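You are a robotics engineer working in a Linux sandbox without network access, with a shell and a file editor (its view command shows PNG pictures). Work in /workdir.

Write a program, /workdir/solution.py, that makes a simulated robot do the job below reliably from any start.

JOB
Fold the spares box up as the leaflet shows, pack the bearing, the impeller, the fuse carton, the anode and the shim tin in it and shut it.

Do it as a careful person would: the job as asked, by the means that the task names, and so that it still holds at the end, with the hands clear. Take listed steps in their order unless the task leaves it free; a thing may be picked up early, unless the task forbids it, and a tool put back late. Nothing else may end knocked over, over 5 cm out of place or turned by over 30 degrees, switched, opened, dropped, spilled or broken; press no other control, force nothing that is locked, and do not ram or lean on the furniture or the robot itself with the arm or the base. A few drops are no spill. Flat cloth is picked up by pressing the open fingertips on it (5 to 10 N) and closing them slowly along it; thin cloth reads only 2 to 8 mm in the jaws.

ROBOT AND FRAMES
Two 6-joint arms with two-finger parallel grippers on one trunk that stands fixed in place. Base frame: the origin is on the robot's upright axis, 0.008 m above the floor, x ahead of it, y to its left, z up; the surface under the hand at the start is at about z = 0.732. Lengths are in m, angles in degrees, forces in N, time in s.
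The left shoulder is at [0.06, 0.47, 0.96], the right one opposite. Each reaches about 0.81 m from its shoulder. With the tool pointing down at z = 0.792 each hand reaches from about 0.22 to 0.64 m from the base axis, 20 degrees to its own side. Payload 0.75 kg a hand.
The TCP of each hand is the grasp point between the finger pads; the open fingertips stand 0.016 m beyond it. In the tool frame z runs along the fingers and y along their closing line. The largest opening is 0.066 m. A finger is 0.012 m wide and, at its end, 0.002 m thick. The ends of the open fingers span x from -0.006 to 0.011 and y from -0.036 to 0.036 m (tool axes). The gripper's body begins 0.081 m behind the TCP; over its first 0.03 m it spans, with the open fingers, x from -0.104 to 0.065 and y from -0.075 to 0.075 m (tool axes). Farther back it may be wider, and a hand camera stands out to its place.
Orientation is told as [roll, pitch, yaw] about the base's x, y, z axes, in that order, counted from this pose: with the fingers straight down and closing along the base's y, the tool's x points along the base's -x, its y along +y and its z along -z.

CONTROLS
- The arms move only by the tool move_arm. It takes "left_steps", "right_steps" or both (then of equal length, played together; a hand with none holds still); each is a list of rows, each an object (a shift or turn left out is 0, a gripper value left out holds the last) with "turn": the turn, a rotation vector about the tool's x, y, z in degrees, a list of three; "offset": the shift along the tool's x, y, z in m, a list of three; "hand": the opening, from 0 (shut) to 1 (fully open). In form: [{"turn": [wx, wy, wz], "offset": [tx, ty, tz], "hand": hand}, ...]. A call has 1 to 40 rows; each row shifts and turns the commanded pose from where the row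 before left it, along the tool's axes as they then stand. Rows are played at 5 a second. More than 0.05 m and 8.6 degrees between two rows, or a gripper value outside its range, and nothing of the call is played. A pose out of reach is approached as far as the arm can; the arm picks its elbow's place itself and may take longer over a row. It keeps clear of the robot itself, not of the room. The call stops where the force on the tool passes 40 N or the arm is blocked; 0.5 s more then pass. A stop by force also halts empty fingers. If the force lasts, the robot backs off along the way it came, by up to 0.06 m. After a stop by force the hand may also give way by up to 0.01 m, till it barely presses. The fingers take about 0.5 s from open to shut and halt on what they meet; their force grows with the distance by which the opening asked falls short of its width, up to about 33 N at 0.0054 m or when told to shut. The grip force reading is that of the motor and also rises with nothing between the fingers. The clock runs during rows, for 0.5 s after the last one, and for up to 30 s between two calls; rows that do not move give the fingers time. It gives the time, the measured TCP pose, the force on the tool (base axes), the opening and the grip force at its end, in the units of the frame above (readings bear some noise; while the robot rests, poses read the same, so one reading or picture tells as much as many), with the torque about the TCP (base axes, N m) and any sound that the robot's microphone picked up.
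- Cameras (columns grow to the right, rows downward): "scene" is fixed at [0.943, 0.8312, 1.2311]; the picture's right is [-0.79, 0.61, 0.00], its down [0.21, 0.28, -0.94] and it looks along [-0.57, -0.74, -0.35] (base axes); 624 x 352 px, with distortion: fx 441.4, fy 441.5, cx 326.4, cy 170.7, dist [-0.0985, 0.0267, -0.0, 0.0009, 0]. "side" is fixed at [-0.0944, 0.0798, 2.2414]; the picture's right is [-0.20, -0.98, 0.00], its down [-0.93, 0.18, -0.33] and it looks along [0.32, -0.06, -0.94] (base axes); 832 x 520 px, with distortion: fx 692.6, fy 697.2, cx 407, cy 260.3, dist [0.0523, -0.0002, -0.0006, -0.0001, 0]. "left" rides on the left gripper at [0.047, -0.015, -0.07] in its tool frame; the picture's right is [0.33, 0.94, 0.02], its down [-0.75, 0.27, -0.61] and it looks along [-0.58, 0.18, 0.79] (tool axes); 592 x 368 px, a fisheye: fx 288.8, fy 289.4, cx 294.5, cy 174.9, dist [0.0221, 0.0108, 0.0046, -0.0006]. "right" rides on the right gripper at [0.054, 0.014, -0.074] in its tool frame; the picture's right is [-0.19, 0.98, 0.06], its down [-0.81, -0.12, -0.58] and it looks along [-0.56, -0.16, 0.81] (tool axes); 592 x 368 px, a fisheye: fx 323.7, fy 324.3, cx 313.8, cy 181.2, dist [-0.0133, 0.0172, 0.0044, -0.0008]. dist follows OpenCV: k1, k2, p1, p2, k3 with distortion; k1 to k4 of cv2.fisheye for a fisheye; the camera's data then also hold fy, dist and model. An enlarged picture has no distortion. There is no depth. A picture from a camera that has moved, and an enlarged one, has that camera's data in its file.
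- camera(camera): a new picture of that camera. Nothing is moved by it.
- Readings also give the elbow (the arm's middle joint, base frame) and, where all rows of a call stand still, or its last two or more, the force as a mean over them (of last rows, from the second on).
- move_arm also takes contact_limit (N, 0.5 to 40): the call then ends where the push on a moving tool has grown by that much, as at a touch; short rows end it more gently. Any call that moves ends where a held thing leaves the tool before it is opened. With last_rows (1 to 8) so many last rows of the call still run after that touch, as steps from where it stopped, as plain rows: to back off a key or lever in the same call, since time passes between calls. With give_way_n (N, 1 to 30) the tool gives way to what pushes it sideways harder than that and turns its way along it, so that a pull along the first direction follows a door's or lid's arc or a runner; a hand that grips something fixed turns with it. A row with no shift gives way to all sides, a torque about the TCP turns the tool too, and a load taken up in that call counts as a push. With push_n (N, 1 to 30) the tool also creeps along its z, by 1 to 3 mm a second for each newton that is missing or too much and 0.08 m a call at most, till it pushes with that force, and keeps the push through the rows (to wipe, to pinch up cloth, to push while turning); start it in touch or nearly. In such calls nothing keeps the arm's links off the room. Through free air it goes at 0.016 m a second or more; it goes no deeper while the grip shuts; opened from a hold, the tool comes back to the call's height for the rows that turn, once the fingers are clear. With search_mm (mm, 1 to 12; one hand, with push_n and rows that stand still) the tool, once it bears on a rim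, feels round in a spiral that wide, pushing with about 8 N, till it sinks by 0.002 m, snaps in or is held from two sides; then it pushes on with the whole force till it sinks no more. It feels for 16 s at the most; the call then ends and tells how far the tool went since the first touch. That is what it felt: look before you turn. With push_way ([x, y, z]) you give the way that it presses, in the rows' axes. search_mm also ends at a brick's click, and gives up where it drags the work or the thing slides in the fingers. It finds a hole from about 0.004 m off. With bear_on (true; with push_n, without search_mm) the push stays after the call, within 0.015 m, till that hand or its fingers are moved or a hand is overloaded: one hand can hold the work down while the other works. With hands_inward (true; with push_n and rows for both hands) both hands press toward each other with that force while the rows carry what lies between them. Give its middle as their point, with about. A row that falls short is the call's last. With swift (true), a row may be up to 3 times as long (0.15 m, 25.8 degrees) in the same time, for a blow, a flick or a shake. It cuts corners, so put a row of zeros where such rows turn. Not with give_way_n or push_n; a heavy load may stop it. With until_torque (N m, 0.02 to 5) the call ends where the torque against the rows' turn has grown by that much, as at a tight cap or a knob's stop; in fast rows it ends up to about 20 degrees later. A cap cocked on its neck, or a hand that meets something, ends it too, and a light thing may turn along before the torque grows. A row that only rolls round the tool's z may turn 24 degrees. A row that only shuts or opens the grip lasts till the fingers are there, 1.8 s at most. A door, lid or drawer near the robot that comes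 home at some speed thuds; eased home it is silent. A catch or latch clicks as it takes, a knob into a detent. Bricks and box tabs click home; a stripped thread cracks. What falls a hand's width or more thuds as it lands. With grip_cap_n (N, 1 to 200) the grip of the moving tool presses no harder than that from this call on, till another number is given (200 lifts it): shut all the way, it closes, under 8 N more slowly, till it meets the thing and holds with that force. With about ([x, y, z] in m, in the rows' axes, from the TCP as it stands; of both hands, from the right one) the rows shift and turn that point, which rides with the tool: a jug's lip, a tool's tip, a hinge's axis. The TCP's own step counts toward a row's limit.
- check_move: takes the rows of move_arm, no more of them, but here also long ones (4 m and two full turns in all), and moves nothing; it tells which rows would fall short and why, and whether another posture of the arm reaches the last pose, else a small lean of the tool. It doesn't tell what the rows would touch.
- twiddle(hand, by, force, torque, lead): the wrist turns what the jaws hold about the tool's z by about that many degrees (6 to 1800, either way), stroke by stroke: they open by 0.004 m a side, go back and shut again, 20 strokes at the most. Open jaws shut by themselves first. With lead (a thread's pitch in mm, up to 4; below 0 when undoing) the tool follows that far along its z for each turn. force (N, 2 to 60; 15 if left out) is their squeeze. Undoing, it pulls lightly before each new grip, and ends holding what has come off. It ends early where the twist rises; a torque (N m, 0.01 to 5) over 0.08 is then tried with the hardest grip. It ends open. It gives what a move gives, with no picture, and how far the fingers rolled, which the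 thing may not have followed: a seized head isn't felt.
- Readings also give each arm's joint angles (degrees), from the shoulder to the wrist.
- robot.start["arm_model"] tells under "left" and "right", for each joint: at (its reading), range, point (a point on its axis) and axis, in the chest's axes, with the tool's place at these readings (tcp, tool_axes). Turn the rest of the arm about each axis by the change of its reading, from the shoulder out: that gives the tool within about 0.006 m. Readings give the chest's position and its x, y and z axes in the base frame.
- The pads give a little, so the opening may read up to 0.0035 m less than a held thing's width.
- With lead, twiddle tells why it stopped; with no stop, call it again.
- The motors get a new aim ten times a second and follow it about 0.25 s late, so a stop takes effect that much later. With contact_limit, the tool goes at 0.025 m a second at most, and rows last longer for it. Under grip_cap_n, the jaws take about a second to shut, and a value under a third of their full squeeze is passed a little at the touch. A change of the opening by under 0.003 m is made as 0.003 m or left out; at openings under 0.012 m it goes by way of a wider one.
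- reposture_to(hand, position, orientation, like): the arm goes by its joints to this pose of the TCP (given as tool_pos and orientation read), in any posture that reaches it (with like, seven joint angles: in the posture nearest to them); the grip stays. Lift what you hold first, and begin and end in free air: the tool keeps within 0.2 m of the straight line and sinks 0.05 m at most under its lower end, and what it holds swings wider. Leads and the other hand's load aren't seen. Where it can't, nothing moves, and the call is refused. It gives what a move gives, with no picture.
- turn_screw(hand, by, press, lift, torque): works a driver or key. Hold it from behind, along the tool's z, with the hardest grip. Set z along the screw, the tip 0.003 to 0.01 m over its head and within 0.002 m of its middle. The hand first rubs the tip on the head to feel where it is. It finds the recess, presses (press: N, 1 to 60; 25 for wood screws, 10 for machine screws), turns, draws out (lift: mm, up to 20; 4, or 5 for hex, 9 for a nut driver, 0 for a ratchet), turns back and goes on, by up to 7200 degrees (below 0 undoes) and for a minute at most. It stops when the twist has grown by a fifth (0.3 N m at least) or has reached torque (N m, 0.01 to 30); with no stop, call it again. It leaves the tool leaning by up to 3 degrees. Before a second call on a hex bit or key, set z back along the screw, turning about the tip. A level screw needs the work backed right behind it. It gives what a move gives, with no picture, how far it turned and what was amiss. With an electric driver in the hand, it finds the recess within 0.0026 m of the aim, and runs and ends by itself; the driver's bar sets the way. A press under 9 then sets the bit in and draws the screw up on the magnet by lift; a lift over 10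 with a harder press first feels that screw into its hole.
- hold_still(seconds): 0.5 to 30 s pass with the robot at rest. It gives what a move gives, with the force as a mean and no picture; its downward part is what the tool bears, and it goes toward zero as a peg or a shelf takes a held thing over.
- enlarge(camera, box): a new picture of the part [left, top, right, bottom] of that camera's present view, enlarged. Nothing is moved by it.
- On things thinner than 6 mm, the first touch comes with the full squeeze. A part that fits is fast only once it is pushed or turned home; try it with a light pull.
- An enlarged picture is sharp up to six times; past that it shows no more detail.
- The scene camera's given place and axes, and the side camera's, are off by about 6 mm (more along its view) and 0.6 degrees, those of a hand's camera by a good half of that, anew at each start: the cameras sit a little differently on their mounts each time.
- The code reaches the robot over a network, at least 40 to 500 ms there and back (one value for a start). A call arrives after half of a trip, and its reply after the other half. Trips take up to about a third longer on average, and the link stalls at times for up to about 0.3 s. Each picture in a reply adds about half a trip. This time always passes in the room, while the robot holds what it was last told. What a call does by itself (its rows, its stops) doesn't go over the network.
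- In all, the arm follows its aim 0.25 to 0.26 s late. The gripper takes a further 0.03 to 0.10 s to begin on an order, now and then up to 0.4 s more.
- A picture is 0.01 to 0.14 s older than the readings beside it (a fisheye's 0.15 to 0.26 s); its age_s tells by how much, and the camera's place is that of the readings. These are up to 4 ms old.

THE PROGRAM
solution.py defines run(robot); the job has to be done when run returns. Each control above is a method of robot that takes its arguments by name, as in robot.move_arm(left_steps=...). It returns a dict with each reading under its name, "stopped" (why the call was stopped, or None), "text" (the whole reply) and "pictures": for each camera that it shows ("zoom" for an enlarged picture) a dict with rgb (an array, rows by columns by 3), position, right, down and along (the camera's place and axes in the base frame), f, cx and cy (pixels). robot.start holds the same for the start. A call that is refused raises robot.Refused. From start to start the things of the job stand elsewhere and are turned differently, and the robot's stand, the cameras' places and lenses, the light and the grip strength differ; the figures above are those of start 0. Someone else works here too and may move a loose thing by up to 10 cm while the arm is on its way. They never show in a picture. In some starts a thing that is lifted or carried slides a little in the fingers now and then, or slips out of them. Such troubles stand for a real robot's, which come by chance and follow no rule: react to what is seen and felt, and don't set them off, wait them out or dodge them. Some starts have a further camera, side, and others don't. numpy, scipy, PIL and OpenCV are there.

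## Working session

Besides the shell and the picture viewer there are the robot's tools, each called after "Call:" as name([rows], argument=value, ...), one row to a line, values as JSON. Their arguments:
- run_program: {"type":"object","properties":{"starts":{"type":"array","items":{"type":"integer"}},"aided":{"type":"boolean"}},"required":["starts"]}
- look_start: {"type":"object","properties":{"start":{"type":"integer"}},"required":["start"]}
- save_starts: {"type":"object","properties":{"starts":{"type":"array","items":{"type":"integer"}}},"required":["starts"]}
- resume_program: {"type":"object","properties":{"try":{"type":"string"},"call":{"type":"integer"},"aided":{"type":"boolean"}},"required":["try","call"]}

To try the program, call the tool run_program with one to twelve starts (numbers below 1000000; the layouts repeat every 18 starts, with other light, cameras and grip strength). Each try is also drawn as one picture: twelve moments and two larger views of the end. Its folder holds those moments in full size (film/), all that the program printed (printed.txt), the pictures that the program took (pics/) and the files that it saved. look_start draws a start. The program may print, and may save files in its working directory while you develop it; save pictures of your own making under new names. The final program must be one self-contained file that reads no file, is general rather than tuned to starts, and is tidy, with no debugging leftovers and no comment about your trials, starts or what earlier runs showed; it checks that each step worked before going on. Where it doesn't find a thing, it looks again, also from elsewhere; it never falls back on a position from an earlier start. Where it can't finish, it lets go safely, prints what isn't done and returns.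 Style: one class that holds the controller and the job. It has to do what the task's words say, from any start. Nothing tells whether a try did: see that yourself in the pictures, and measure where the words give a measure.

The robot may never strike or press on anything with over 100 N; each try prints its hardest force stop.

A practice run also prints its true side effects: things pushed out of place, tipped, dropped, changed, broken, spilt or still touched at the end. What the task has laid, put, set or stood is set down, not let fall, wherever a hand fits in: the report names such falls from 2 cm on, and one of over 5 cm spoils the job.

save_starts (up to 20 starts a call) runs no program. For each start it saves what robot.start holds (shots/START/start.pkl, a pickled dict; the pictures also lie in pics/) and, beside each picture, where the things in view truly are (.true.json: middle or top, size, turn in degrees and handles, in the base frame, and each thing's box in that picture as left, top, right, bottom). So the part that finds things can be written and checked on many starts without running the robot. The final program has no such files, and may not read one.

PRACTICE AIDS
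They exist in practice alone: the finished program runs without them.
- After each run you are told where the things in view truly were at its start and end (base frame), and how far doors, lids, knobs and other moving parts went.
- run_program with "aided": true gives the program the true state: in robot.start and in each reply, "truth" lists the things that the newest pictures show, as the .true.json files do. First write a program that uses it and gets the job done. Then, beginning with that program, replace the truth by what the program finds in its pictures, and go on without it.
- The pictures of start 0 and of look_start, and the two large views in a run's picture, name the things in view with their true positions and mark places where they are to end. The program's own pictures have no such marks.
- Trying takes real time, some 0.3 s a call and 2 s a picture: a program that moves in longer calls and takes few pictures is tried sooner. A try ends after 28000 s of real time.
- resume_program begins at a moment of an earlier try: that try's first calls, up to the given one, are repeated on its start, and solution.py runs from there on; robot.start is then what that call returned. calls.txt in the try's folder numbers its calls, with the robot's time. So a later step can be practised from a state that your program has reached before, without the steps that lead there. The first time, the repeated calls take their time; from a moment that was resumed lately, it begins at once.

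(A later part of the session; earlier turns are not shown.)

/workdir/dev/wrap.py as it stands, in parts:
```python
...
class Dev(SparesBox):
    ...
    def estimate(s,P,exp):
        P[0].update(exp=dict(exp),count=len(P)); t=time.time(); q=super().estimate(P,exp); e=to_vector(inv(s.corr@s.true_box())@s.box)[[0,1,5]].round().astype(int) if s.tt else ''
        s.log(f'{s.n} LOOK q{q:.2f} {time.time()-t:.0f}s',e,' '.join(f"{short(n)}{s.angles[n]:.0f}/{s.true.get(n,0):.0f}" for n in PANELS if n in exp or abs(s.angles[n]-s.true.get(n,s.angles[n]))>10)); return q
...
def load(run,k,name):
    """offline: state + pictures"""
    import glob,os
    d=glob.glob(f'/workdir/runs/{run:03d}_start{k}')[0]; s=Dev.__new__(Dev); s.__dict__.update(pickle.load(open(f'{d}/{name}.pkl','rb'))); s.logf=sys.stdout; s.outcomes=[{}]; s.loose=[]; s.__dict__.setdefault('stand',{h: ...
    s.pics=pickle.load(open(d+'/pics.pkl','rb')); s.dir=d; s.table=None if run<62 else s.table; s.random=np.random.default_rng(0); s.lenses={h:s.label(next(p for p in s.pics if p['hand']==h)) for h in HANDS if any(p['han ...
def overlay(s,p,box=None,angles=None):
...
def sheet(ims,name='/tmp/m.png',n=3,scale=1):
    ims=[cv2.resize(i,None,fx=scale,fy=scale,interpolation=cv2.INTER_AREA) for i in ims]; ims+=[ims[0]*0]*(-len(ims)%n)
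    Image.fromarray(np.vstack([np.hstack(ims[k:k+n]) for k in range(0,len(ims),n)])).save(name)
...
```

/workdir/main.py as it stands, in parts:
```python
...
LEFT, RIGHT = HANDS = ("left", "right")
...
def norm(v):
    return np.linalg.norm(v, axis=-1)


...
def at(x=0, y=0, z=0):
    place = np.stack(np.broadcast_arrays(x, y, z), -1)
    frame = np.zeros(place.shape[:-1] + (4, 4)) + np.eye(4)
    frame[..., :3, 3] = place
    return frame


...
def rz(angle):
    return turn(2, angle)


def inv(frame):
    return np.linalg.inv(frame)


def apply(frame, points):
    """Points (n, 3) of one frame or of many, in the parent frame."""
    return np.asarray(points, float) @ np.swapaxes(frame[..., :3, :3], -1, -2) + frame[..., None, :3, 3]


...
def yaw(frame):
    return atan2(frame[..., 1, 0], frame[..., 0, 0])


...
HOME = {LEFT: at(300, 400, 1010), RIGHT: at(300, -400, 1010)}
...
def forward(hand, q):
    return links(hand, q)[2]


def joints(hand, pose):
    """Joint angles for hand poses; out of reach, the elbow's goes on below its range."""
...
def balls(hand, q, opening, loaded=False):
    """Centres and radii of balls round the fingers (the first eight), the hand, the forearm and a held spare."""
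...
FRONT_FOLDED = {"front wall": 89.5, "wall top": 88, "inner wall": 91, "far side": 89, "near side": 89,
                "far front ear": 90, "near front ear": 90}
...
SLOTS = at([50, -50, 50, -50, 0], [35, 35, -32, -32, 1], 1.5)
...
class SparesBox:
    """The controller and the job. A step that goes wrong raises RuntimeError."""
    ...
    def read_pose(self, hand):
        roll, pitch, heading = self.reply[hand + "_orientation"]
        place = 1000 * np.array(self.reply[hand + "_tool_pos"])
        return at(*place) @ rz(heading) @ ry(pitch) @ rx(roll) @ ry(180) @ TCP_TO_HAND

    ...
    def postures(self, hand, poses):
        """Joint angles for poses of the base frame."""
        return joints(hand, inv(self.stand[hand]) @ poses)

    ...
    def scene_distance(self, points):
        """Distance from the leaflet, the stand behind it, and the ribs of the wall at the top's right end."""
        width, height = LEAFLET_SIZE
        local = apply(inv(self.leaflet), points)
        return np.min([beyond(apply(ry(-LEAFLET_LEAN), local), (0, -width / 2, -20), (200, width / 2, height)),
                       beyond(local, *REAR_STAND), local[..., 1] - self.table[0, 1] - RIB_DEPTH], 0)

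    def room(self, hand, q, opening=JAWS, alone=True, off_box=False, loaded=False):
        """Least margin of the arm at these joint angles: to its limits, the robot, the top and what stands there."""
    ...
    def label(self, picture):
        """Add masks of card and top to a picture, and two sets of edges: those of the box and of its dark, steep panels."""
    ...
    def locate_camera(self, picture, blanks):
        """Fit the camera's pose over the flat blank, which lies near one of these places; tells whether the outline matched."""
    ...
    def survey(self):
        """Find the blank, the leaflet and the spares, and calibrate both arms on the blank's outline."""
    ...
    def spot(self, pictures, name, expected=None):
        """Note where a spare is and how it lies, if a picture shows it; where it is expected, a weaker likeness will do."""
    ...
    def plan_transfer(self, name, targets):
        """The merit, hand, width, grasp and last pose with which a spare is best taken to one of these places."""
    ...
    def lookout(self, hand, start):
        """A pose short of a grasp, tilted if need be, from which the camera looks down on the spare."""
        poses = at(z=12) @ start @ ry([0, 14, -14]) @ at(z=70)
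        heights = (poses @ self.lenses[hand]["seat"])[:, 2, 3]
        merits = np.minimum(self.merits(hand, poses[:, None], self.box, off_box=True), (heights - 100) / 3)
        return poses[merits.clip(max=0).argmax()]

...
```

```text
truly, at the start (base frame, m): spares box middle [0.342, -0.163, 0.749], turned 1.0 degrees; bearing middle [0.292, 0.259, 0.758], turned -64.0 degrees; spares box inside top [0.342, -0.161, 0.751], turned 1.0 degrees; impeller middle [0.545, 0.281, 0.758], turned -51.0 degrees; fuse carton middle [0.301, -0.493, 0.758], turned -4.0 degrees; anode middle [0.406, -0.549, 0.757], turned -177.0 degrees; shim tin middle [0.391, -0.405, 0.758], turned 110.0 degrees; spares box lid middle [0.337, 0.044, 0.749], turned to 0.0 degrees (shut 90.0, open 0.0); spares box back wall middle [0.339, -0.057, 0.749], turned to -0.0 degrees (shut 90.0, open 0.0); spares box left lid wing middle [0.226, 0.045, 0.749], turned to 0.0 degrees (shut 90.0, open 0.0); spares box left back ear middle [0.218, -0.06, 0.749], turned to 0.0 degrees (shut 90.0, open 0.0); spares box lid flap middle [0.334, 0.141, 0.749], turned to 0.0 degrees (shut 90.0, open 0.0); spares box right lid wing middle [0.448, 0.05, 0.749], turned to 0.0 degrees (shut 90.0, open 0.0); spares box left side middle [0.221, -0.166, 0.749], turned to 0.0 degrees (shut 90.0, open 0.0); spares box right back ear middle [0.46, -0.054, 0.749], turned to 0.0 degrees (shut 90.0, open 0.0); spares box right side middle [0.463, -0.16, 0.749], turned to 0.0 degrees (shut 90.0, open 0.0)
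truly, at the end (base frame, m): spares box middle [0.354, -0.088, 0.749], turned -2.0 degrees; bearing middle [0.305, -0.054, 0.761], turned -170.0 degrees; spares box inside top [0.354, -0.086, 0.751], turned -2.0 degrees; impeller middle [0.399, -0.055, 0.761], turned 13.0 degrees; fuse carton middle [0.308, -0.117, 0.761], turned 148.0 degrees; anode middle [0.35, -0.087, 0.76], turned 163.0 degrees; shim tin middle [0.401, -0.123, 0.761], turned 133.0 degrees; spares box wall top middle [0.352, -0.167, 0.798], turned to 89.5 degrees (shut 90.0, open 0.0); spares box left front ear middle [0.284, -0.165, 0.774], turned to 89.6 degrees (shut 90.0, open 0.0); spares box front wall middle [0.352, -0.17, 0.774], turned to 89.4 degrees (shut 90.0, open 0.0); spares box inner wall middle [0.352, -0.163, 0.774], turned to 89.6 degrees (shut 90.0, open 0.0); spares box lid flap middle [0.352, -0.158, 0.778], turned to 87.0 degrees (shut 90.0, open 0.0); spares box right front ear middle [0.419, -0.168, 0.773], turned to 89.6 degrees (shut 90.0, open 0.0); spares box lid middle [0.354, -0.081, 0.798], turned to 92.6 degrees (shut 90.0, open 0.0); spares box left lid wing middle [0.264, -0.082, 0.779], turned to 96.6 degrees (shut 90.0, open 0.0); spares box left side middle [0.257, -0.086, 0.774], turned to 89.6 degrees (shut 90.0, open 0.0)
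truly, parts that move: spares box lid turns from 90 (shut) to 0 (open) degrees: 0 at the start, -2.2 to 92.6 on the way, 92.6 at the end; spares box back wall turns from 90 (shut) to 0 (open) degrees: -0 at the start, -0.1 to 90.9 on the way, 87.5 at the end; spares box left lid wing turns from 90 (shut) to 0 (open) degrees: 0 at the start, 0 to 172 on the way, 96.6 at the end; spares box left back ear turns from 90 (shut) to 0 (open) degrees: 0 at the start, -14.5 to 172 on the way, 89.4 at the end; spares box lid flap turns from 90 (shut) to 0 (open) degrees: 0 at the start, -28 to 110.8 on the way, 87 at the end; spares box right lid wing turns from 90 (shut) to 0 (open) degrees: 0 at the start, 0 to 172 on the way, 92.9 at the end; spares box left side turns from 90 (shut) to 0 (open) degrees: 0 at the start, 0 to 141.5 on the way, 89.6 at the end; spares box right back ear turns from 90 (shut) to 0 (open) degrees: 0 at the start, -13.2 to 172 on the way, 90.3 at the end
The box is packed and shut.
```

```bash
cd /workdir; cmp solution.py solution_109.py && echo same
ls runs/112_start1008/film; awk '{printf "%s:%s%s ", $1,int($2),substr($4,1,1)}' runs/112_start1008/calls.txt | tail -c 2200
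```

```text
same
00_0s.png
01_68s.png
02_109s.png
03_208s.png
04_337s.png
05_561s.png
06_794s.png
07_1098s.png
08_1361s.png
09_1692s.png
10_1987s.png
11_2411s.png
566:1694m 567:1698m 568:1699m 569:1705m 570:1706m 571:1708m 572:1716m 573:1716c 574:1722m 575:1722c 576:1730m 577:1734m 578:1734c 579:1739m 580:1740m 581:1742m 582:1748m 583:1749m 584:1750m 585:1752m 586:1757m 587:1757c 588:1764m 589:1764c 590:1769m 591:1769c 592:1780m 593:1782m 594:1783m 595:1787m 596:1791m 597:1792m 598:1794m 599:1799m 600:1799c 601:1805m 602:1806c 603:1810m 604:1810c 605:1819m 606:1819c 607:1821m 608:1821c 609:1824m 610:1825m 611:1826m 612:1828m 613:1833m 614:1835m 615:1836m 616:1838m 617:1842m 618:1842c 619:1843r 620:1849m 621:1849c 622:1855m 623:1855c 624:1867m 625:1868m 626:1868c 627:1871m 628:1871c 629:1874m 630:1875m 631:1876m 632:1878m 633:1886m 634:1892m 635:1894m 636:1895m 637:1897m 638:1901m 639:1901c 640:1908m 641:1908c 642:1913m 643:1914c 644:1920r 645:1926m 646:1926c 647:1929m 648:1929c 649:1931m 650:1932m 651:1935m 652:1936m 653:1944m 654:1950m 655:1952m 656:1953m 657:1954m 658:1958m 659:1958c 660:1965m 661:1965c 662:1970m 663:1970c 664:1986m 665:1989m 666:1990r 667:1998m 668:2004m 669:2004c 670:2013m 671:2013m 672:2014c 673:2018m 674:2018c 675:2027m 676:2030m 677:2032r 678:2038m 679:2039c 680:2044m 681:2045c 682:2050m 683:2050c 684:2059m 685:2062m 686:2063r 687:2071m 688:2077m 689:2077c 690:2085m 691:2085c 692:2090m 693:2090c 694:2099m 695:2101m 696:2102c 697:2104r 698:2108m 699:2108c 700:2115m 701:2115c 702:2118m 703:2118c 704:2120m 705:2121m 706:2123m 707:2124m 708:2132m 709:2139m 710:2141m 711:2142m 712:2144m 713:2150m 714:2150c 715:2156m 716:2156c 717:2161m 718:2162c 719:2179m 720:2180r 721:2187m 722:2187c 723:2189m 724:2189c 725:2191m 726:2192m 727:2194m 728:2196m 729:2200m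 730:2202m 731:2203m 732:2205m 733:2211m 734:2212c 735:2216m 736:2216c 737:2221m 738:2221c 739:2239m 740:2241m 741:2242m 742:2242m 743:2244m 744:2248m 745:2248c 746:2256m 747:2257c 748:2262m 749:2262c 750:2268m 751:2270m 752:2277m 753:2281m 754:2289m 755:2290m 756:2291m 757:2299m 758:2299c 759:2306m 760:2307c 761:2314m 762:2314c 763:2346m 764:2350m 765:2351m 766:2356m 767:2359m 768:2361m 769:2365m 770:2365c 771:2370m 772:2371c 773:2375m 774:2375c 775:2382m 776:2383m 777:2385m 778:2389m 779:2389c 780:2396m 781:2396c 782:2400m 783:2400c 784:2406m 785:2410m 
```

View /workdir/runs/112_start1008/film.png

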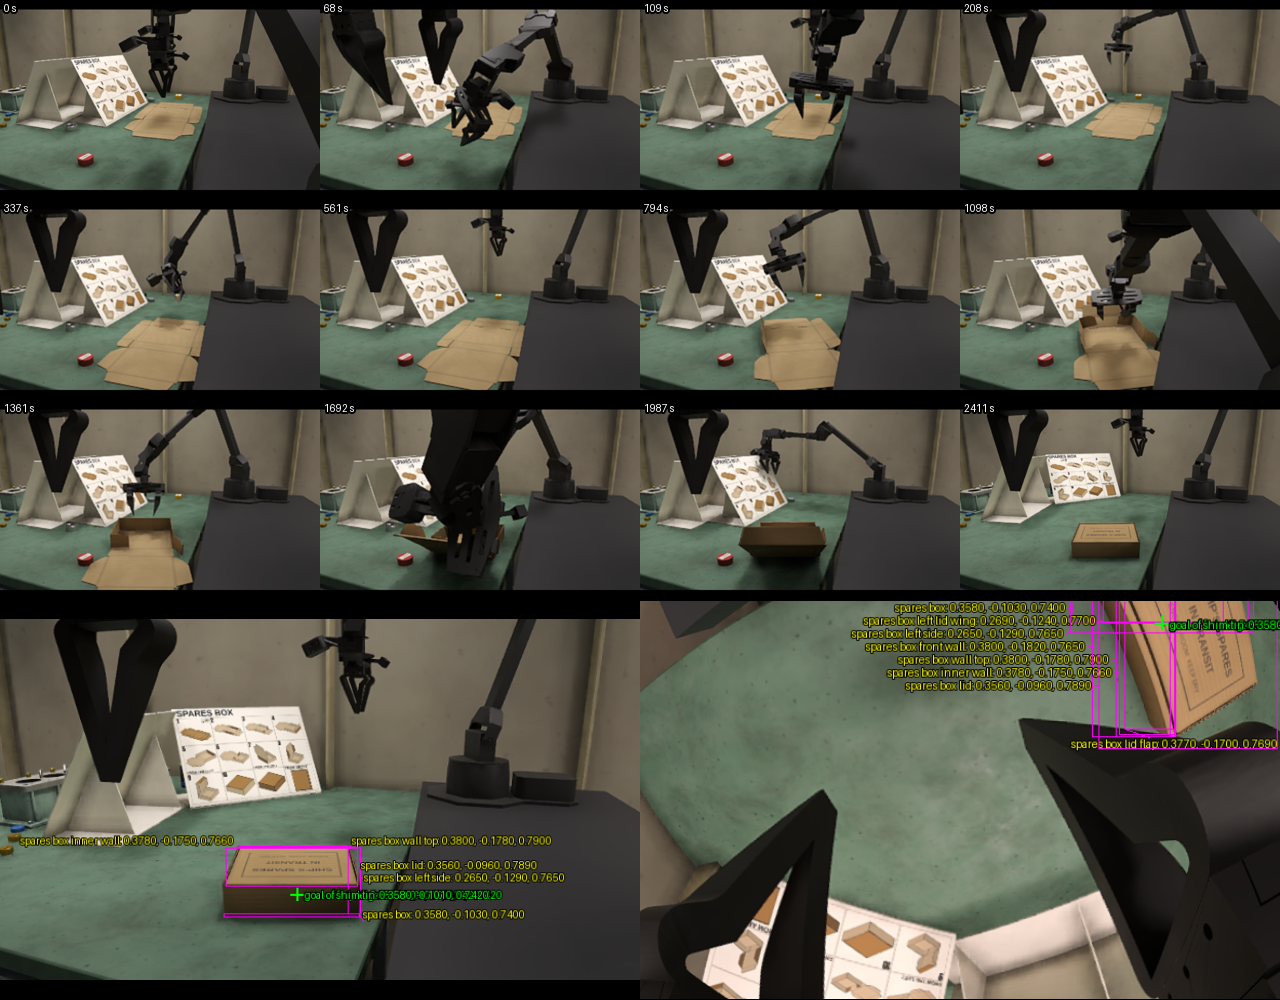

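```bash
cd /workdir && dev/pc 112_start1008 626 646 669 672 674 679 && python3 -c "
import cv2,numpy as np
a=cv2.imread('/tmp/m.png'); b=[cv2.resize(cv2.imread('/workdir/runs/112_start1008/film/'+f),(592,368)) for f in ('09_1692s.png','10_1987s.png')]
cv2.imwrite('/tmp/m.png',np.vstack([a,np.hstack(b)]))"
```

```text
201 201
['685_right.png', '706_right.png', '730_right.png', '733_right.png', '735_right.png', '740_right.png']
```

View /tmp/m.png

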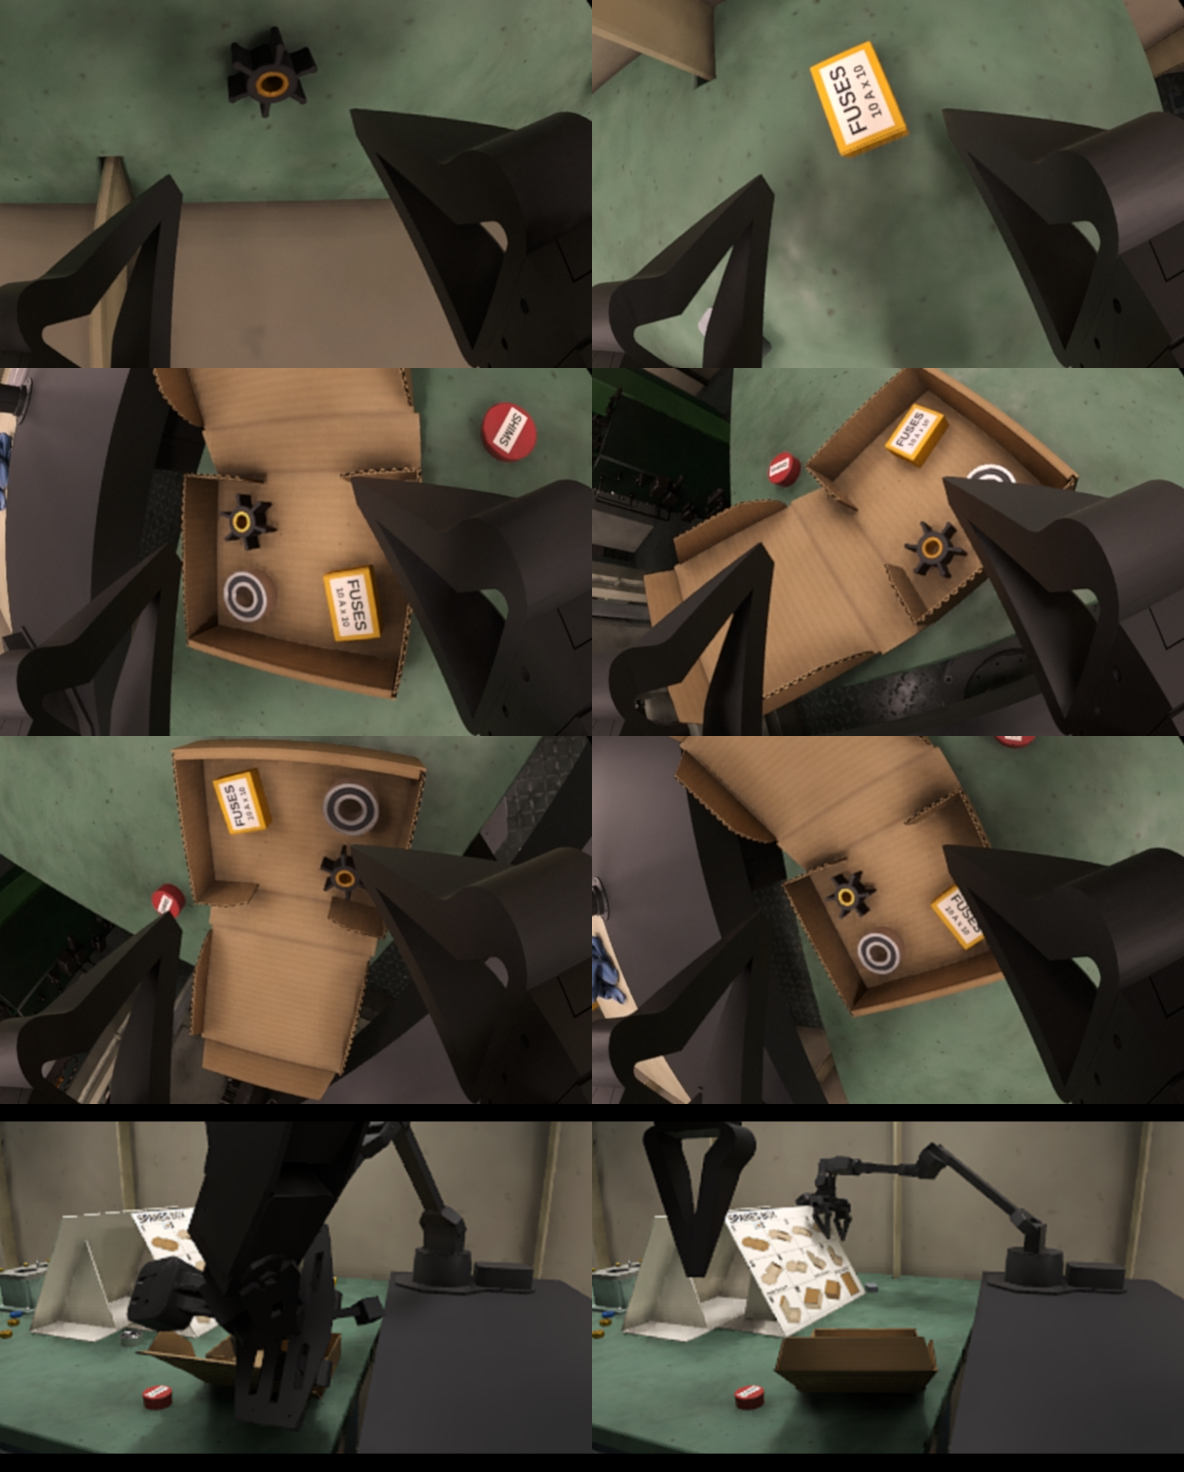

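```bash
cd /workdir && cat runs/112_start1008/pics/685_right.json; python3 -c "
import pickle
d=pickle.load(open('shots/1008/start.pkl','rb')); print({k:v for k,v in d['pictures']['right'].items() if k!='rgb'})"; sed -n 1,21p src/b_motion.py; sed -n 1,88p src/d_look.py; for k in 1008 164; do awk '{printf "%s", substr($4,1,1)}' runs/112_start$k/calls.txt | head -c 420; echo; done
```

```text
{"position": [0.5535, -0.6977, 0.8885], "right": [0.9537, 0.1779, 0.2423], "down": [-0.1039, -0.5612, 0.8212], "along": [0.282, -0.8084, -0.5167], "f": 313.8, "cx": 290.0, "cy": 188.1, "fy": 314.5, "dist": [-0.0278, 0.0167, 0.0035, -0.0007], "model": "fisheye", "age_s": 0.181}{'position': array([ 0.2981, -0.353 ,  1.0763]), 'right': array([0.3277, 0.9437, 0.0454]), 'down': array([ 0.7709, -0.2949,  0.5645]), 'along': array([ 0.5462, -0.15  , -0.8242]), 'f': 313.8, 'cx': 290.0, 'cy': 188.1, 'fy': 314.5, 'dist': array([-0.0278,  0.0167,  0.0035, -0.0007]), 'model': 'fisheye', 'age_s': 0.166}
class SparesBox:
    """The controller and the job. A step that goes wrong raises RuntimeError."""

    def __init__(self, robot):
        self.robot, self.reply = robot, robot.start
        self.aim, self.sent = {}, {}  # joint angles meant, and joint angles commanded for them
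        self.way = {hand: np.zeros(6) for hand in HANDS}  # the way each joint moved last
        self.trim = {hand: 0 for hand in HANDS}  # extra shoulder command of a pressing hand
        self.adrift = set(HANDS)  # hands whose commanded pose is known only roughly
        self.zero = {hand: np.zeros(6) for hand in HANDS}  # true joint angles less their readings
        self.mount = {hand: np.eye(4) for hand in HANDS}  # true place of each camera in its given one
        self.stand = {hand: np.eye(4) for hand in HANDS}  # takes each arm from its given place to its true one
        self.lenses, self.colours = {}, {}  # a sample picture of each camera, and the tints it sees
        self.random = np.random.default_rng(0)
        self.busy = None  # a hand that has to stay where it is, though it neither grips nor presses
        self.box, self.leaflet, self.table, self.spares = None, None, None, {}
        self.shapes, self.upset = {}, set()  # how each spare lies, and those that may have tumbled
        self.packed, self.load = {}, None  # places of spares in the box's frame, and the spare in the jaws
        self.angles, self.loose = dict.fromkeys(PANELS, 0.), []  # fold angles, and the panels that the step may move
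        self.surveyed, self.clicked = False, False  # whether the blank has been found, and the tabs have been heard
        self.outcomes = [{}]  # changes of the angles that the arms have to allow for
    def view(self, hand, points, direction, distance):
        """A picture of points of the box frame, from as near that direction as the arm easily gets."""
        count, direction = 2000, unit(np.array(direction, float))
        back = unit(direction + self.random.normal(0, np.linspace(.1, .45, count), (3, count)).T)
        target = np.mean(points, 0)
        stretch = .9 + self.random.exponential(.25, count)
        cameras = (at(*(target + distance * stretch[:, None] * back).T)
                   @ rz(atan2(back[:, 1], back[:, 0])) @ ry(180 + np.degrees(np.arccos(back[:, 2])))
                   @ rz(self.random.uniform(-180, 180, count)) @ rx(self.random.uniform(-16, -4, count)))
        poses = cameras @ inv(self.lenses[hand]["seat"])
        q = self.postures(hand, self.box @ poses)
        margin = np.minimum(self.room(hand, q, alone=False, off_box=True), poses[:, 2, 3] - 25)
        others, sizes = balls(OTHER[hand], self.aim[OTHER[hand]], JAWS)
        sightline = apply(self.box, np.linspace(target, cameras[:, :3, 3], 9, axis=1))
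        hidden = np.minimum((norm(sightline[:, :, None] - others) - sizes).min(2), beyond(sightline, *PLATE)).min(1) < 15
        shown = sample(self.lenses[hand], self.lenses[hand]["clear"], apply(inv(cameras), points)).mean(1)
        costs = (np.maximum(25 - margin, 0) ** 2 / 2 + 60 * norm(back - direction) + 80 * np.maximum(stretch - 1.15, 0)
                 + 40 * hidden - 90 * shown + .08 * norm(q - self.aim[hand]))
        if margin[costs.argmin()] > 0:
            self.travel(hand, poses[costs.argmin()])
        return self.label(self.snap(hand))

    def fit_box(self, pictures, names, gates):
        """Fit the box's place and these fold angles to pictures; gives the share of the outline that then matches."""
        box, angles, cameras = self.box, self.angles, [self.camera(picture) for picture in pictures]

        def model(x):
            place, changes, errors = np.split(x, [5, 5 + len(names)])
            self.box = box @ at(*place[:2]) @ rz(place[2])
            self.angles = {**angles, **{name: angles[name] + change for name, change in zip(names, changes)}}
            for picture, camera, error in zip(pictures, cameras, errors.reshape(-1, 3)):
                picture["view"] = inv(at(*error) @ camera) @ self.box @ at(z=place[3]) @ rx(place[4])
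            return [picture["view"] for picture in pictures], self.angles

        spread = np.r_[8, 8, 3, .4, .1, [2 if name == "wall top" else 4 for name in names], [.2] * 3 * len(pictures)]
        model(fit_outline(pictures, model, spread, gates)[0])
        misses = np.concatenate([p["f"] * outside(p["edges"][0][:, 0], prisms(p["view"], self.angles)) for p in pictures])
        return np.sum(np.abs(misses) < 4) / (len(misses) + 20)

    def scan_angle(self, pictures, name):
        """The angle of a panel at which it explains the most edge points and covers the least of the bare top."""
        carried = [name]
        for other, (parent, _, _) in PANELS.items():
            carried += [other] * (parent in carried)
        moving = np.isin(STRETCH_PANEL, [list(PANELS).index(each) for each in carried])
        candidates = np.r_[self.angles[name], np.arange(-30 * name.endswith(" ear"), 94 if name in SHUT else 135, 3)]
        scores = np.r_[25., np.zeros(len(candidates) - 1)]
        printed = self.angles["back wall"] + self.angles["lid"] > 120  # the lid's lettering looks like edges
        for picture in pictures:
            edges, bare = np.vstack(picture["edges"][:1 if printed else 2]), shrink(picture["top"], 9)
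            fixed = np.vstack([stretches(picture["view"], self.angles, ~moving), apply(picture["view"], TAB_SLOTS)])
            edges = edges[~along(edges, fixed, picture["f"])]
            for index, angle in enumerate(candidates):
                ends = stretches(picture["view"], {**self.angles, name: angle}, moving)
                scores[index] += along(edges, ends, picture["f"]).sum() - sample(picture, bare, ends[:, 0]).sum() / 2
        return candidates[scores.argmax()]

    def estimate(self, pictures, expected):
        """The box's state that best explains pictures, sought from the expected one, the last one and, at need, others."""
        box, before, fits = self.box, self.angles, []
        for trial in range(40):
            x, y, angle = (trial > 1) * self.random.normal(0, [45, 45, 10])
            self.box, self.angles = box @ at(x, y) @ rz(angle), before if trial % 2 else {**before, **expected}
            self.fit_box(pictures, expected, (40, 14, 5))
            for name in expected:
                self.angles[name] = self.scan_angle(pictures, name)
            fits.append((self.fit_box(pictures, expected, (10, 4, 2)) - .03 * min(trial, 2), self.box, self.angles))
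            if fits[-1][0] > .88 - .01 * trial:
                break
        _, self.box, self.angles = max(fits, key=lambda fit: fit[0])
        return self.fit_box(pictures, expected, (2,))

    def look(self, hand, expected=None):
        """Find the box anew, with the angles of the panels that may have changed; gives the pictures."""
        if expected is None:
            expected = {name: self.angles[name] for name in self.loose}
        box, before, pictures = self.box, self.angles, []
        points = stretches(np.eye(4), {**before, **expected})[:, 0]
        points = np.vstack([points[::40], *[points[STRETCH_PANEL == list(PANELS).index(name)][::2]
                                            for name in list(expected)[:1]]])
        self.outcomes = [{}, expected]
        for distance, directions in ((240, ((.45, 0), (-.6, .25), (-.1, .9))), (330, ((0, .1), (-.4, .6)))):
            pictures += [self.view(hand, points, (x, ENDS[hand] * y, 1), distance) for x, y in directions]
            if self.estimate(pictures, expected) > .6:
                self.outcomes = [{}]
                return pictures
            self.box, self.angles = box, before
        raise RuntimeError("the box's outline does not match")
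rrmcmcmcmcmcmcmcmcmmcmcmcmcmcmmcmcmcmcmmcmcmcmcmcmcmcmcrmcmmcmcmcmcmcmcmcmcmcmcmcmcmcmmmmmmmmcmcrmcmmmmmmmcmcmcrrmcmcmcmcmcmcmcmcmcmcmmcrmcmcmcmcmcmcmmmmcmcmcmcmcmmcmcmcmcmmcmcmcmcmmcmcmmcmmmmmmmcmcmcmmmmmmmmmmmcmcmcmmmmmmmmmhmmmcmcmcmmmmmmmmcmcmmcmmmmmmmmmmmmcmcmcmmmmmmmmmmhmmmcmmcmcmmmmmmmmmmmcmcrmcmmmmmmmmmcmcmcmmmmmmmmmmmmmmmcmcmcmmmmmmmmmmmmmcmcmcmmmmmmmmmmmcmmcmcmmmmmmmmmmmmmmmmmmmmmmcmcmcmmmmmmcmmcrmcmmmmmmmmc
rrmcmcmcmcmcmcmcmcmmcmmcmcmcmcmcmcmcmcmmmmcmcmcmcmcmcmcmcmcmrrmcmcmcmcmcmcmcmcmcrmmcmcmcmcrmcmcmcmcmmcmcmcmcmmcmcmcmcmcmrrmcrrmcmcmcmcmcmcmcmcmmcmmcmcrmcmcmcmcmcmcmmmcmcmcmcmmcmcmcmcmcmrrmcmcmcmcmcmcrmcmcmcmcmmcmcmcmcmcmcmcmmcmcmcmcmcmcmcmcmcmmcmcmrmcmmcmmcmcmmmmmmcmcmcmmmmmmmmmmmmcmcmcmmmmmmmmmmmmcmcmcmmmmmmmmmmhmmmcmcmcmmmmmmmmmmmcrmcmcmmmmmmmmmmhmmmcmmcmcmmmmmmmmcmcmcmmmmmmmmmmrmcmmcmcrmmmmmmmmcmcmcmmmmmmmmmmcmcmc
```

```bash
cd /workdir && cat > dev/replay.py <<'E'
"""offline replay of the surveys of an unaided run from its saved pictures (needs shots/START/start.pkl)"""
import sys; sys.path.insert(0,'/workdir/dev')
from wrap import *
import glob,os,json
class R(SparesBox):
    def __init__(s,run,k):
        st=pickle.load(open(f'/workdir/shots/{k}/start.pkl','rb'))
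        super().__init__(type('Rb',(),dict(start=st,Refused=KeyError)))
        d=f'/workdir/runs/{run:03d}_start{k}'; s.kinds=[l.split()[-1] for l in open(d+'/calls.txt')]
        calls=[i+1 for i,x in enumerate(s.kinds) if x=='camera']
        fs=sorted((f for f in glob.glob(d+'/pics/*.png') if not os.path.basename(f).startswith('000')),key=lambda f:int(os.path.basename(f).split('_')[0]))
        s.files=dict(zip(calls,fs)); s.n=0; s.pics=[]
        s.scouts=[i+1 for i in range(len(s.kinds)-3) if s.kinds[i:i+2]==['reposture_to']*2 and ''.join(x[0] for x in s.kinds[i+2:i+8])=='mcmcmc']
        s.seats={h:inv(SparesBox.read_pose(s,h))@s.given(st['pictures'][h]) for h in HANDS}
    def given(s,p):
        u,_,v=np.linalg.svd(np.column_stack([p['right'],p['down'],p['along']])); g=at(*1000*np.array(p['position'])); g[:3,:3]=u@v; return g
    def pic(s,n):
        f=s.files[n]; h=f[:-4].split('_')[-1]; p=json.load(open(f[:-4]+'.json')); p['dist']=np.array(p['dist']); p['rgb']=np.array(Image.open(f).convert('RGB'))
        p.update(hand=h,q=joints(h,s.given(p)@inv(s.seats[h])),opening=66,seat=s.seats[h],n=n); return p
    def snap(s,h):
        s.n=min(n for n,f in s.files.items() if n>s.n and h in os.path.basename(f)); s.pics.append(s.pic(s.n)); return s.pics[-1]
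    def anchor(s,h,q): s.aim[h]=s.sent[h]=q; s.adrift.discard(h)
    def travel(s,h,pose,o=None): s.aim[h]=s.postures(h,s.box@pose)
    def seek(s,*a): return True
    def find_furniture(s,P):
        try: super().find_furniture(P)
        finally: print(' FURN',None if s.leaflet is None else (s.leaflet[:2,3],round(yaw(s.leaflet))),None if s.table is None else s.table.ravel())
    def calibrate(s,P,t=()):
        r=super().calibrate(P,t); print(' CAL',[p['n'] for p in P],[sum(p['hand']==h for p in P) for h in HANDS],round(r,2),s.box[:3,3],round(yaw(s.box),1)); return r
if __name__=='__main__':
    s=R(int(sys.argv[1]),int(sys.argv[2]))
    for s.n in s.scouts:
        print('scout',s.n)
        try: s.survey()
        except RuntimeError as e: print(' FAIL',e)
        print(' ',s.zero,s.colours)
    pickle.dump({k:v for k,v in s.__dict__.items() if k!='robot'},open(f'/tmp/R{sys.argv[2]}.pkl','wb'))
E
python3 dev/replay.py 112 1008 > /tmp/a.txt 2>&1 & python3 dev/replay.py 112 164 > /tmp/b.txt 2>&1; wait; cat /tmp/a.txt /tmp/b.txt | sed 's/np.float32//g' | cut -c1-260
```

```text
scout 1
 CAL [12, 14, 16, 18] [0, 4] 0.31 [ 348.6 -501.6  737.5] -0.3
 FURN (array([ 530., -431.]), -7) [-370. -385.  195.  585.]
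 CAL [12, 14, 16, 18, 21, 23, 25, 27, 32, 34, 36, 38] [0, 12] 0.36 [ 348.7 -499.2  740.6] -0.5
 CAL [12, 14, 16, 18, 21, 23, 25, 27, 32, 34, 36, 38, 41, 43, 45, 47, 49, 51, 53, 55, 58] [9, 12] 0.4 [ 348.9 -500.   742.2] -0.6
 CAL [12, 14, 16, 18, 21, 23, 25, 27, 32, 34, 36, 38, 41, 43, 45, 47, 49, 51, 53, 55, 58] [9, 12] 0.38 [ 348.9 -499.6  742.7] -0.5
 FURN (array([ 530., -440.]), -7) [-365. -505.  195.  610.]
  {'left': array([-0.4,  0. , -0.1, -1.4, -1.3, -2.4]), 'right': array([-0.1, -0.2,  0.6, -2.2,  2.2, -0.4])} {'left': ((-0.17920564), (0.105606765), (0.39190704)), 'right': ((-0.083953954), (0.26648277), (0.58302605))}
scout 112
 CAL [117, 119, 123, 125, 127, 129] [2, 4] 0.26 [ 305.5 -213.1  739.8] -2.4
 FURN (array([ 530., -440.]), -7) [-355. -390.  195.  610.]
 CAL [117, 119, 123, 125, 127, 129, 131, 133, 136, 139, 141, 143, 145, 149] [10, 4] 0.32 [ 306.5 -212.4  741.9] -2.6
 CAL [117, 119, 123, 125, 127, 129, 131, 133, 136, 139, 141, 143, 145, 149, 154, 160, 162, 167, 169, 171] [10, 10] 0.38 [ 306.  -211.5  741.6] -2.6
 CAL [117, 119, 123, 125, 127, 129, 133, 136, 139, 141, 143, 145, 149, 154, 160, 162, 167, 169, 171] [9, 10] 0.34 [ 305.7 -211.3  741.4] -2.6
 FURN (array([ 530., -443.]), -7) [-345. -505.  190.  610.]
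  {'left': array([-0.3,  0.3, -0.3, -1.3, -1.4, -2.3]), 'right': array([-0.1, -0. ,  0.3, -2.3,  2.2, -0.6])} {'left': ((-0.17269969), (0.10976655), (0.40582603)), 'right': ((-0.08493468), (0.2706119), (0.59557164))}
scout 1
 CAL [4, 6, 8, 10, 18] [4, 1] 0.23 [458.8 -78.7 751.4] 28.9
 FURN (array([641.,  43.]), 35) [-340. -495.  195.  610.]
 CAL [4, 6, 8, 10, 18, 21, 24, 26, 28, 32, 34, 36, 38] [12, 1] 0.44 [458.4 -78.8 750.7] 29.1
 CAL [4, 6, 8, 10, 18, 21, 24, 26, 28, 32, 34, 36, 38] [12, 1] 0.44 [458.4 -78.8 750.7] 29.1
 FAIL the blank's outline does not match
  {'left': array([ 0.5,  0.2,  0.4, -2.9, -0.6,  0.6]), 'right': array([-0.3,  0.1,  0.3,  1.1,  1.1, -2.4])} {'left': ((-0.16217843), (0.18437287), (0.51717997)), 'right': ((-0.15372624), (0.10444036), (0.32609916))}
scout 61
 CAL [64, 66, 68, 70] [4, 0] 0.17 [453.5 -85.2 746.7] 28.6
 FURN (array([638.,  34.]), 35) [-270. -500.  195.  645.]
 CAL [64, 66, 68, 70, 80, 90, 95, 99] [8, 0] 0.29 [455.3 -84.3 751.7] 28.7
 CAL [64, 66, 68, 70, 80, 90, 95, 99] [8, 0] 0.3 [455.3 -84.3 752. ] 28.7
 FAIL the blank's outline does not match
  {'left': array([-0. ,  0.2,  0.1, -2.8, -0.5,  0.5]), 'right': array([ 0., -0., -0., -0., -0., -0.])} {'left': ((-0.16646399), (0.18599196), (0.52251315)), 'right': ((-0.07946724), (0.20235904), (0.47103775))}
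scout 125
 CAL [130, 132, 134, 140] [3, 1] 0.21 [451.3 -82.1 750.4] 28.4
 FURN (array([635.,  37.]), 35) [-340. -490.  195.  615.]
 CAL [130, 132, 134, 140, 145, 148, 153, 157, 159, 161, 163] [10, 1] 0.31 [452.8 -82.4 750.2] 28.5
 CAL [130, 132, 134, 140, 145, 148, 153, 157, 159, 161, 163, 182] [10, 2] 0.3 [458.3 -78.6 750.9] 29.1
 FAIL the blank's outline does not match
  {'left': array([ 0.5,  0.1,  0.3, -3. , -0.6,  0.7]), 'right': array([-0.7,  0.1,  0.1,  1.5,  1.7, -2.8])} {'left': ((-0.16726239), (0.18584022), (0.5219117)), 'right': ((-0.15086228), (0.1007312), (0.30828327))}
scout 186
 CAL [189, 191, 193, 195, 202, 204] [4, 2] 0.2 [458.1 -78.5 751.2] 29.0
 FURN (array([647.,  34.]), 36) [-345. -485.  195.  680.]
 CAL [189, 191, 193, 195, 202, 204, 206, 211, 215, 217, 219, 221, 223] [11, 2] 0.43 [458.  -78.9 750.9] 29.1
 CAL [189, 191, 193, 195, 202, 204, 206, 211, 215, 217, 219, 221, 223, 230, 232, 234, 236, 240] [11, 7] 0.43 [461.2 -76.6 749.5] 29.4
 CAL [189, 191, 193, 195, 206, 211, 215, 217, 219, 221, 223, 230, 232, 234, 236, 240] [11, 5] 0.41 [460.9 -76.2 750.2] 29.3
 FURN (array([647.,  40.]), 36) [-340. -490.  195.  615.]
  {'left': array([ 0.7, -0.1,  0.3, -3. , -0.5,  0.6]), 'right': array([-0.6,  0. , -0.2,  1.3,  1.8, -2.9])} {'left': ((-0.16592616), (0.18615264), (0.5229524)), 'right': ((-0.14724524), (0.09735709), (0.19679387))}
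```

```bash
cd /workdir && cat > /tmp/t1.py <<'E'
import sys; sys.path.insert(0,'/workdir/dev')
from replay import *
s=R(112,1008); s.__dict__.update(pickle.load(open('/tmp/R1008.pkl','rb')))
s.angles.update(FRONT_FOLDED); s.angles.update({'far back ear':95,'near back ear':95,'back wall':35,'far wing':93,'near wing':93,'flap':50})
s.box=at(352,-108,s.box[2,3])@rz(16)
P=[s.label(s.pic(n)) for n in (659,661,663)]
print(s.estimate(P,{}),s.box[:3,3],yaw(s.box))
for n in ('bearing','impeller','fuse carton'):
    s.spot(P,n,s.box); s.packed[n]=inv(s.box)@s.spares.pop(n)
s.spares['shim tin']=at(483,43,s.box[2,3])
for n in sorted(s.files):
    if 112<n<185 and s.spot([s.label(s.pic(n))],'anode'): print(n,s.spares['anode'][:3,3],yaw(s.spares['anode']))
s.aim[RIGHT]=P[-1]['q']+s.zero[RIGHT]; s.aim[LEFT]=joints(LEFT,HOME[LEFT])
print('q',s.aim[RIGHT],forward(RIGHT,s.aim[RIGHT])[:3,3])
pickle.dump({k:v for k,v in s.__dict__.items() if k not in('robot','pics')},open('/tmp/S1008.pkl','wb'))
name='anode'
taken = [norm((SLOTS - place)[:, :2, 3]).argmin() for place in s.packed.values()]
T=SLOTS[[k for k in range(len(SLOTS)) if k not in taken]]
m,h,span,a,b=s.plan_transfer(name,T); print(m,h,span,s.postures(h,s.box@a))
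L=s.lookout(h,a); print('lookout',s.postures(h,s.box@L),(s.box@L)[:3,3]); why(s,h,[np.array([L,a])])
s.deflection=lambda h:np.zeros(6)
def play(h,path,o):
    c,r=balls(h,path,66); c=apply(s.stand[h],c)
    print('scene',(s.scene_distance(c)-r).min(-1).round()); print('room',s.room(h,path,66,alone=False,off_box=True).round())
s.play=play
SparesBox.travel(s,h,L)
E
python3 /tmp/t1.py; cat > /tmp/t2.py <<'E'
import sys; sys.path.insert(0,'/workdir/dev')
from replay import *
s=R(112,164); s.__dict__.update(pickle.load(open('/tmp/R164.pkl','rb')))
s.colours[RIGHT]=(-.1537,.1044,.326)
ims=[]
for n in (14,16,43,45,49,53):
    p=s.label(s.pic(n)); ok=s.locate_camera(p,s.box); im=overlay(s,p); im[p['card']&(np.indices(p['card'].shape).sum(0)%8==0)]=(255,255,0); cv2.putText(im,f'{n} {ok}',(5,20),0,.7,(255,255,255)); ims.append(im)
sheet(ims,n=2)
E
python3 /tmp/t2.py
```

```text
0.9362880886426593 [ 355.5 -116.   741.4] 14.662150890382668
q [ 37.7   8.  103.8  12.9  56.7 -91.6] [ 373.4 -182.4  929.6]Traceback (most recent call last):
  File "/tmp/t1.py", line 19, in <module>
    m,h,span,a,b=s.plan_transfer(name,T); print(m,h,span,s.postures(h,s.box@a))
                 ~~~~~~~~~~~~~~~^^^^^^^^
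  File "/workdir/main.py", line 1791, in plan_transfer
    (length, width, height, period, _), place = self.shapes[name], self.spares.pop(name)
                                                ~~~~~~~~~~~^^^^^^
KeyError: 'anode'
```

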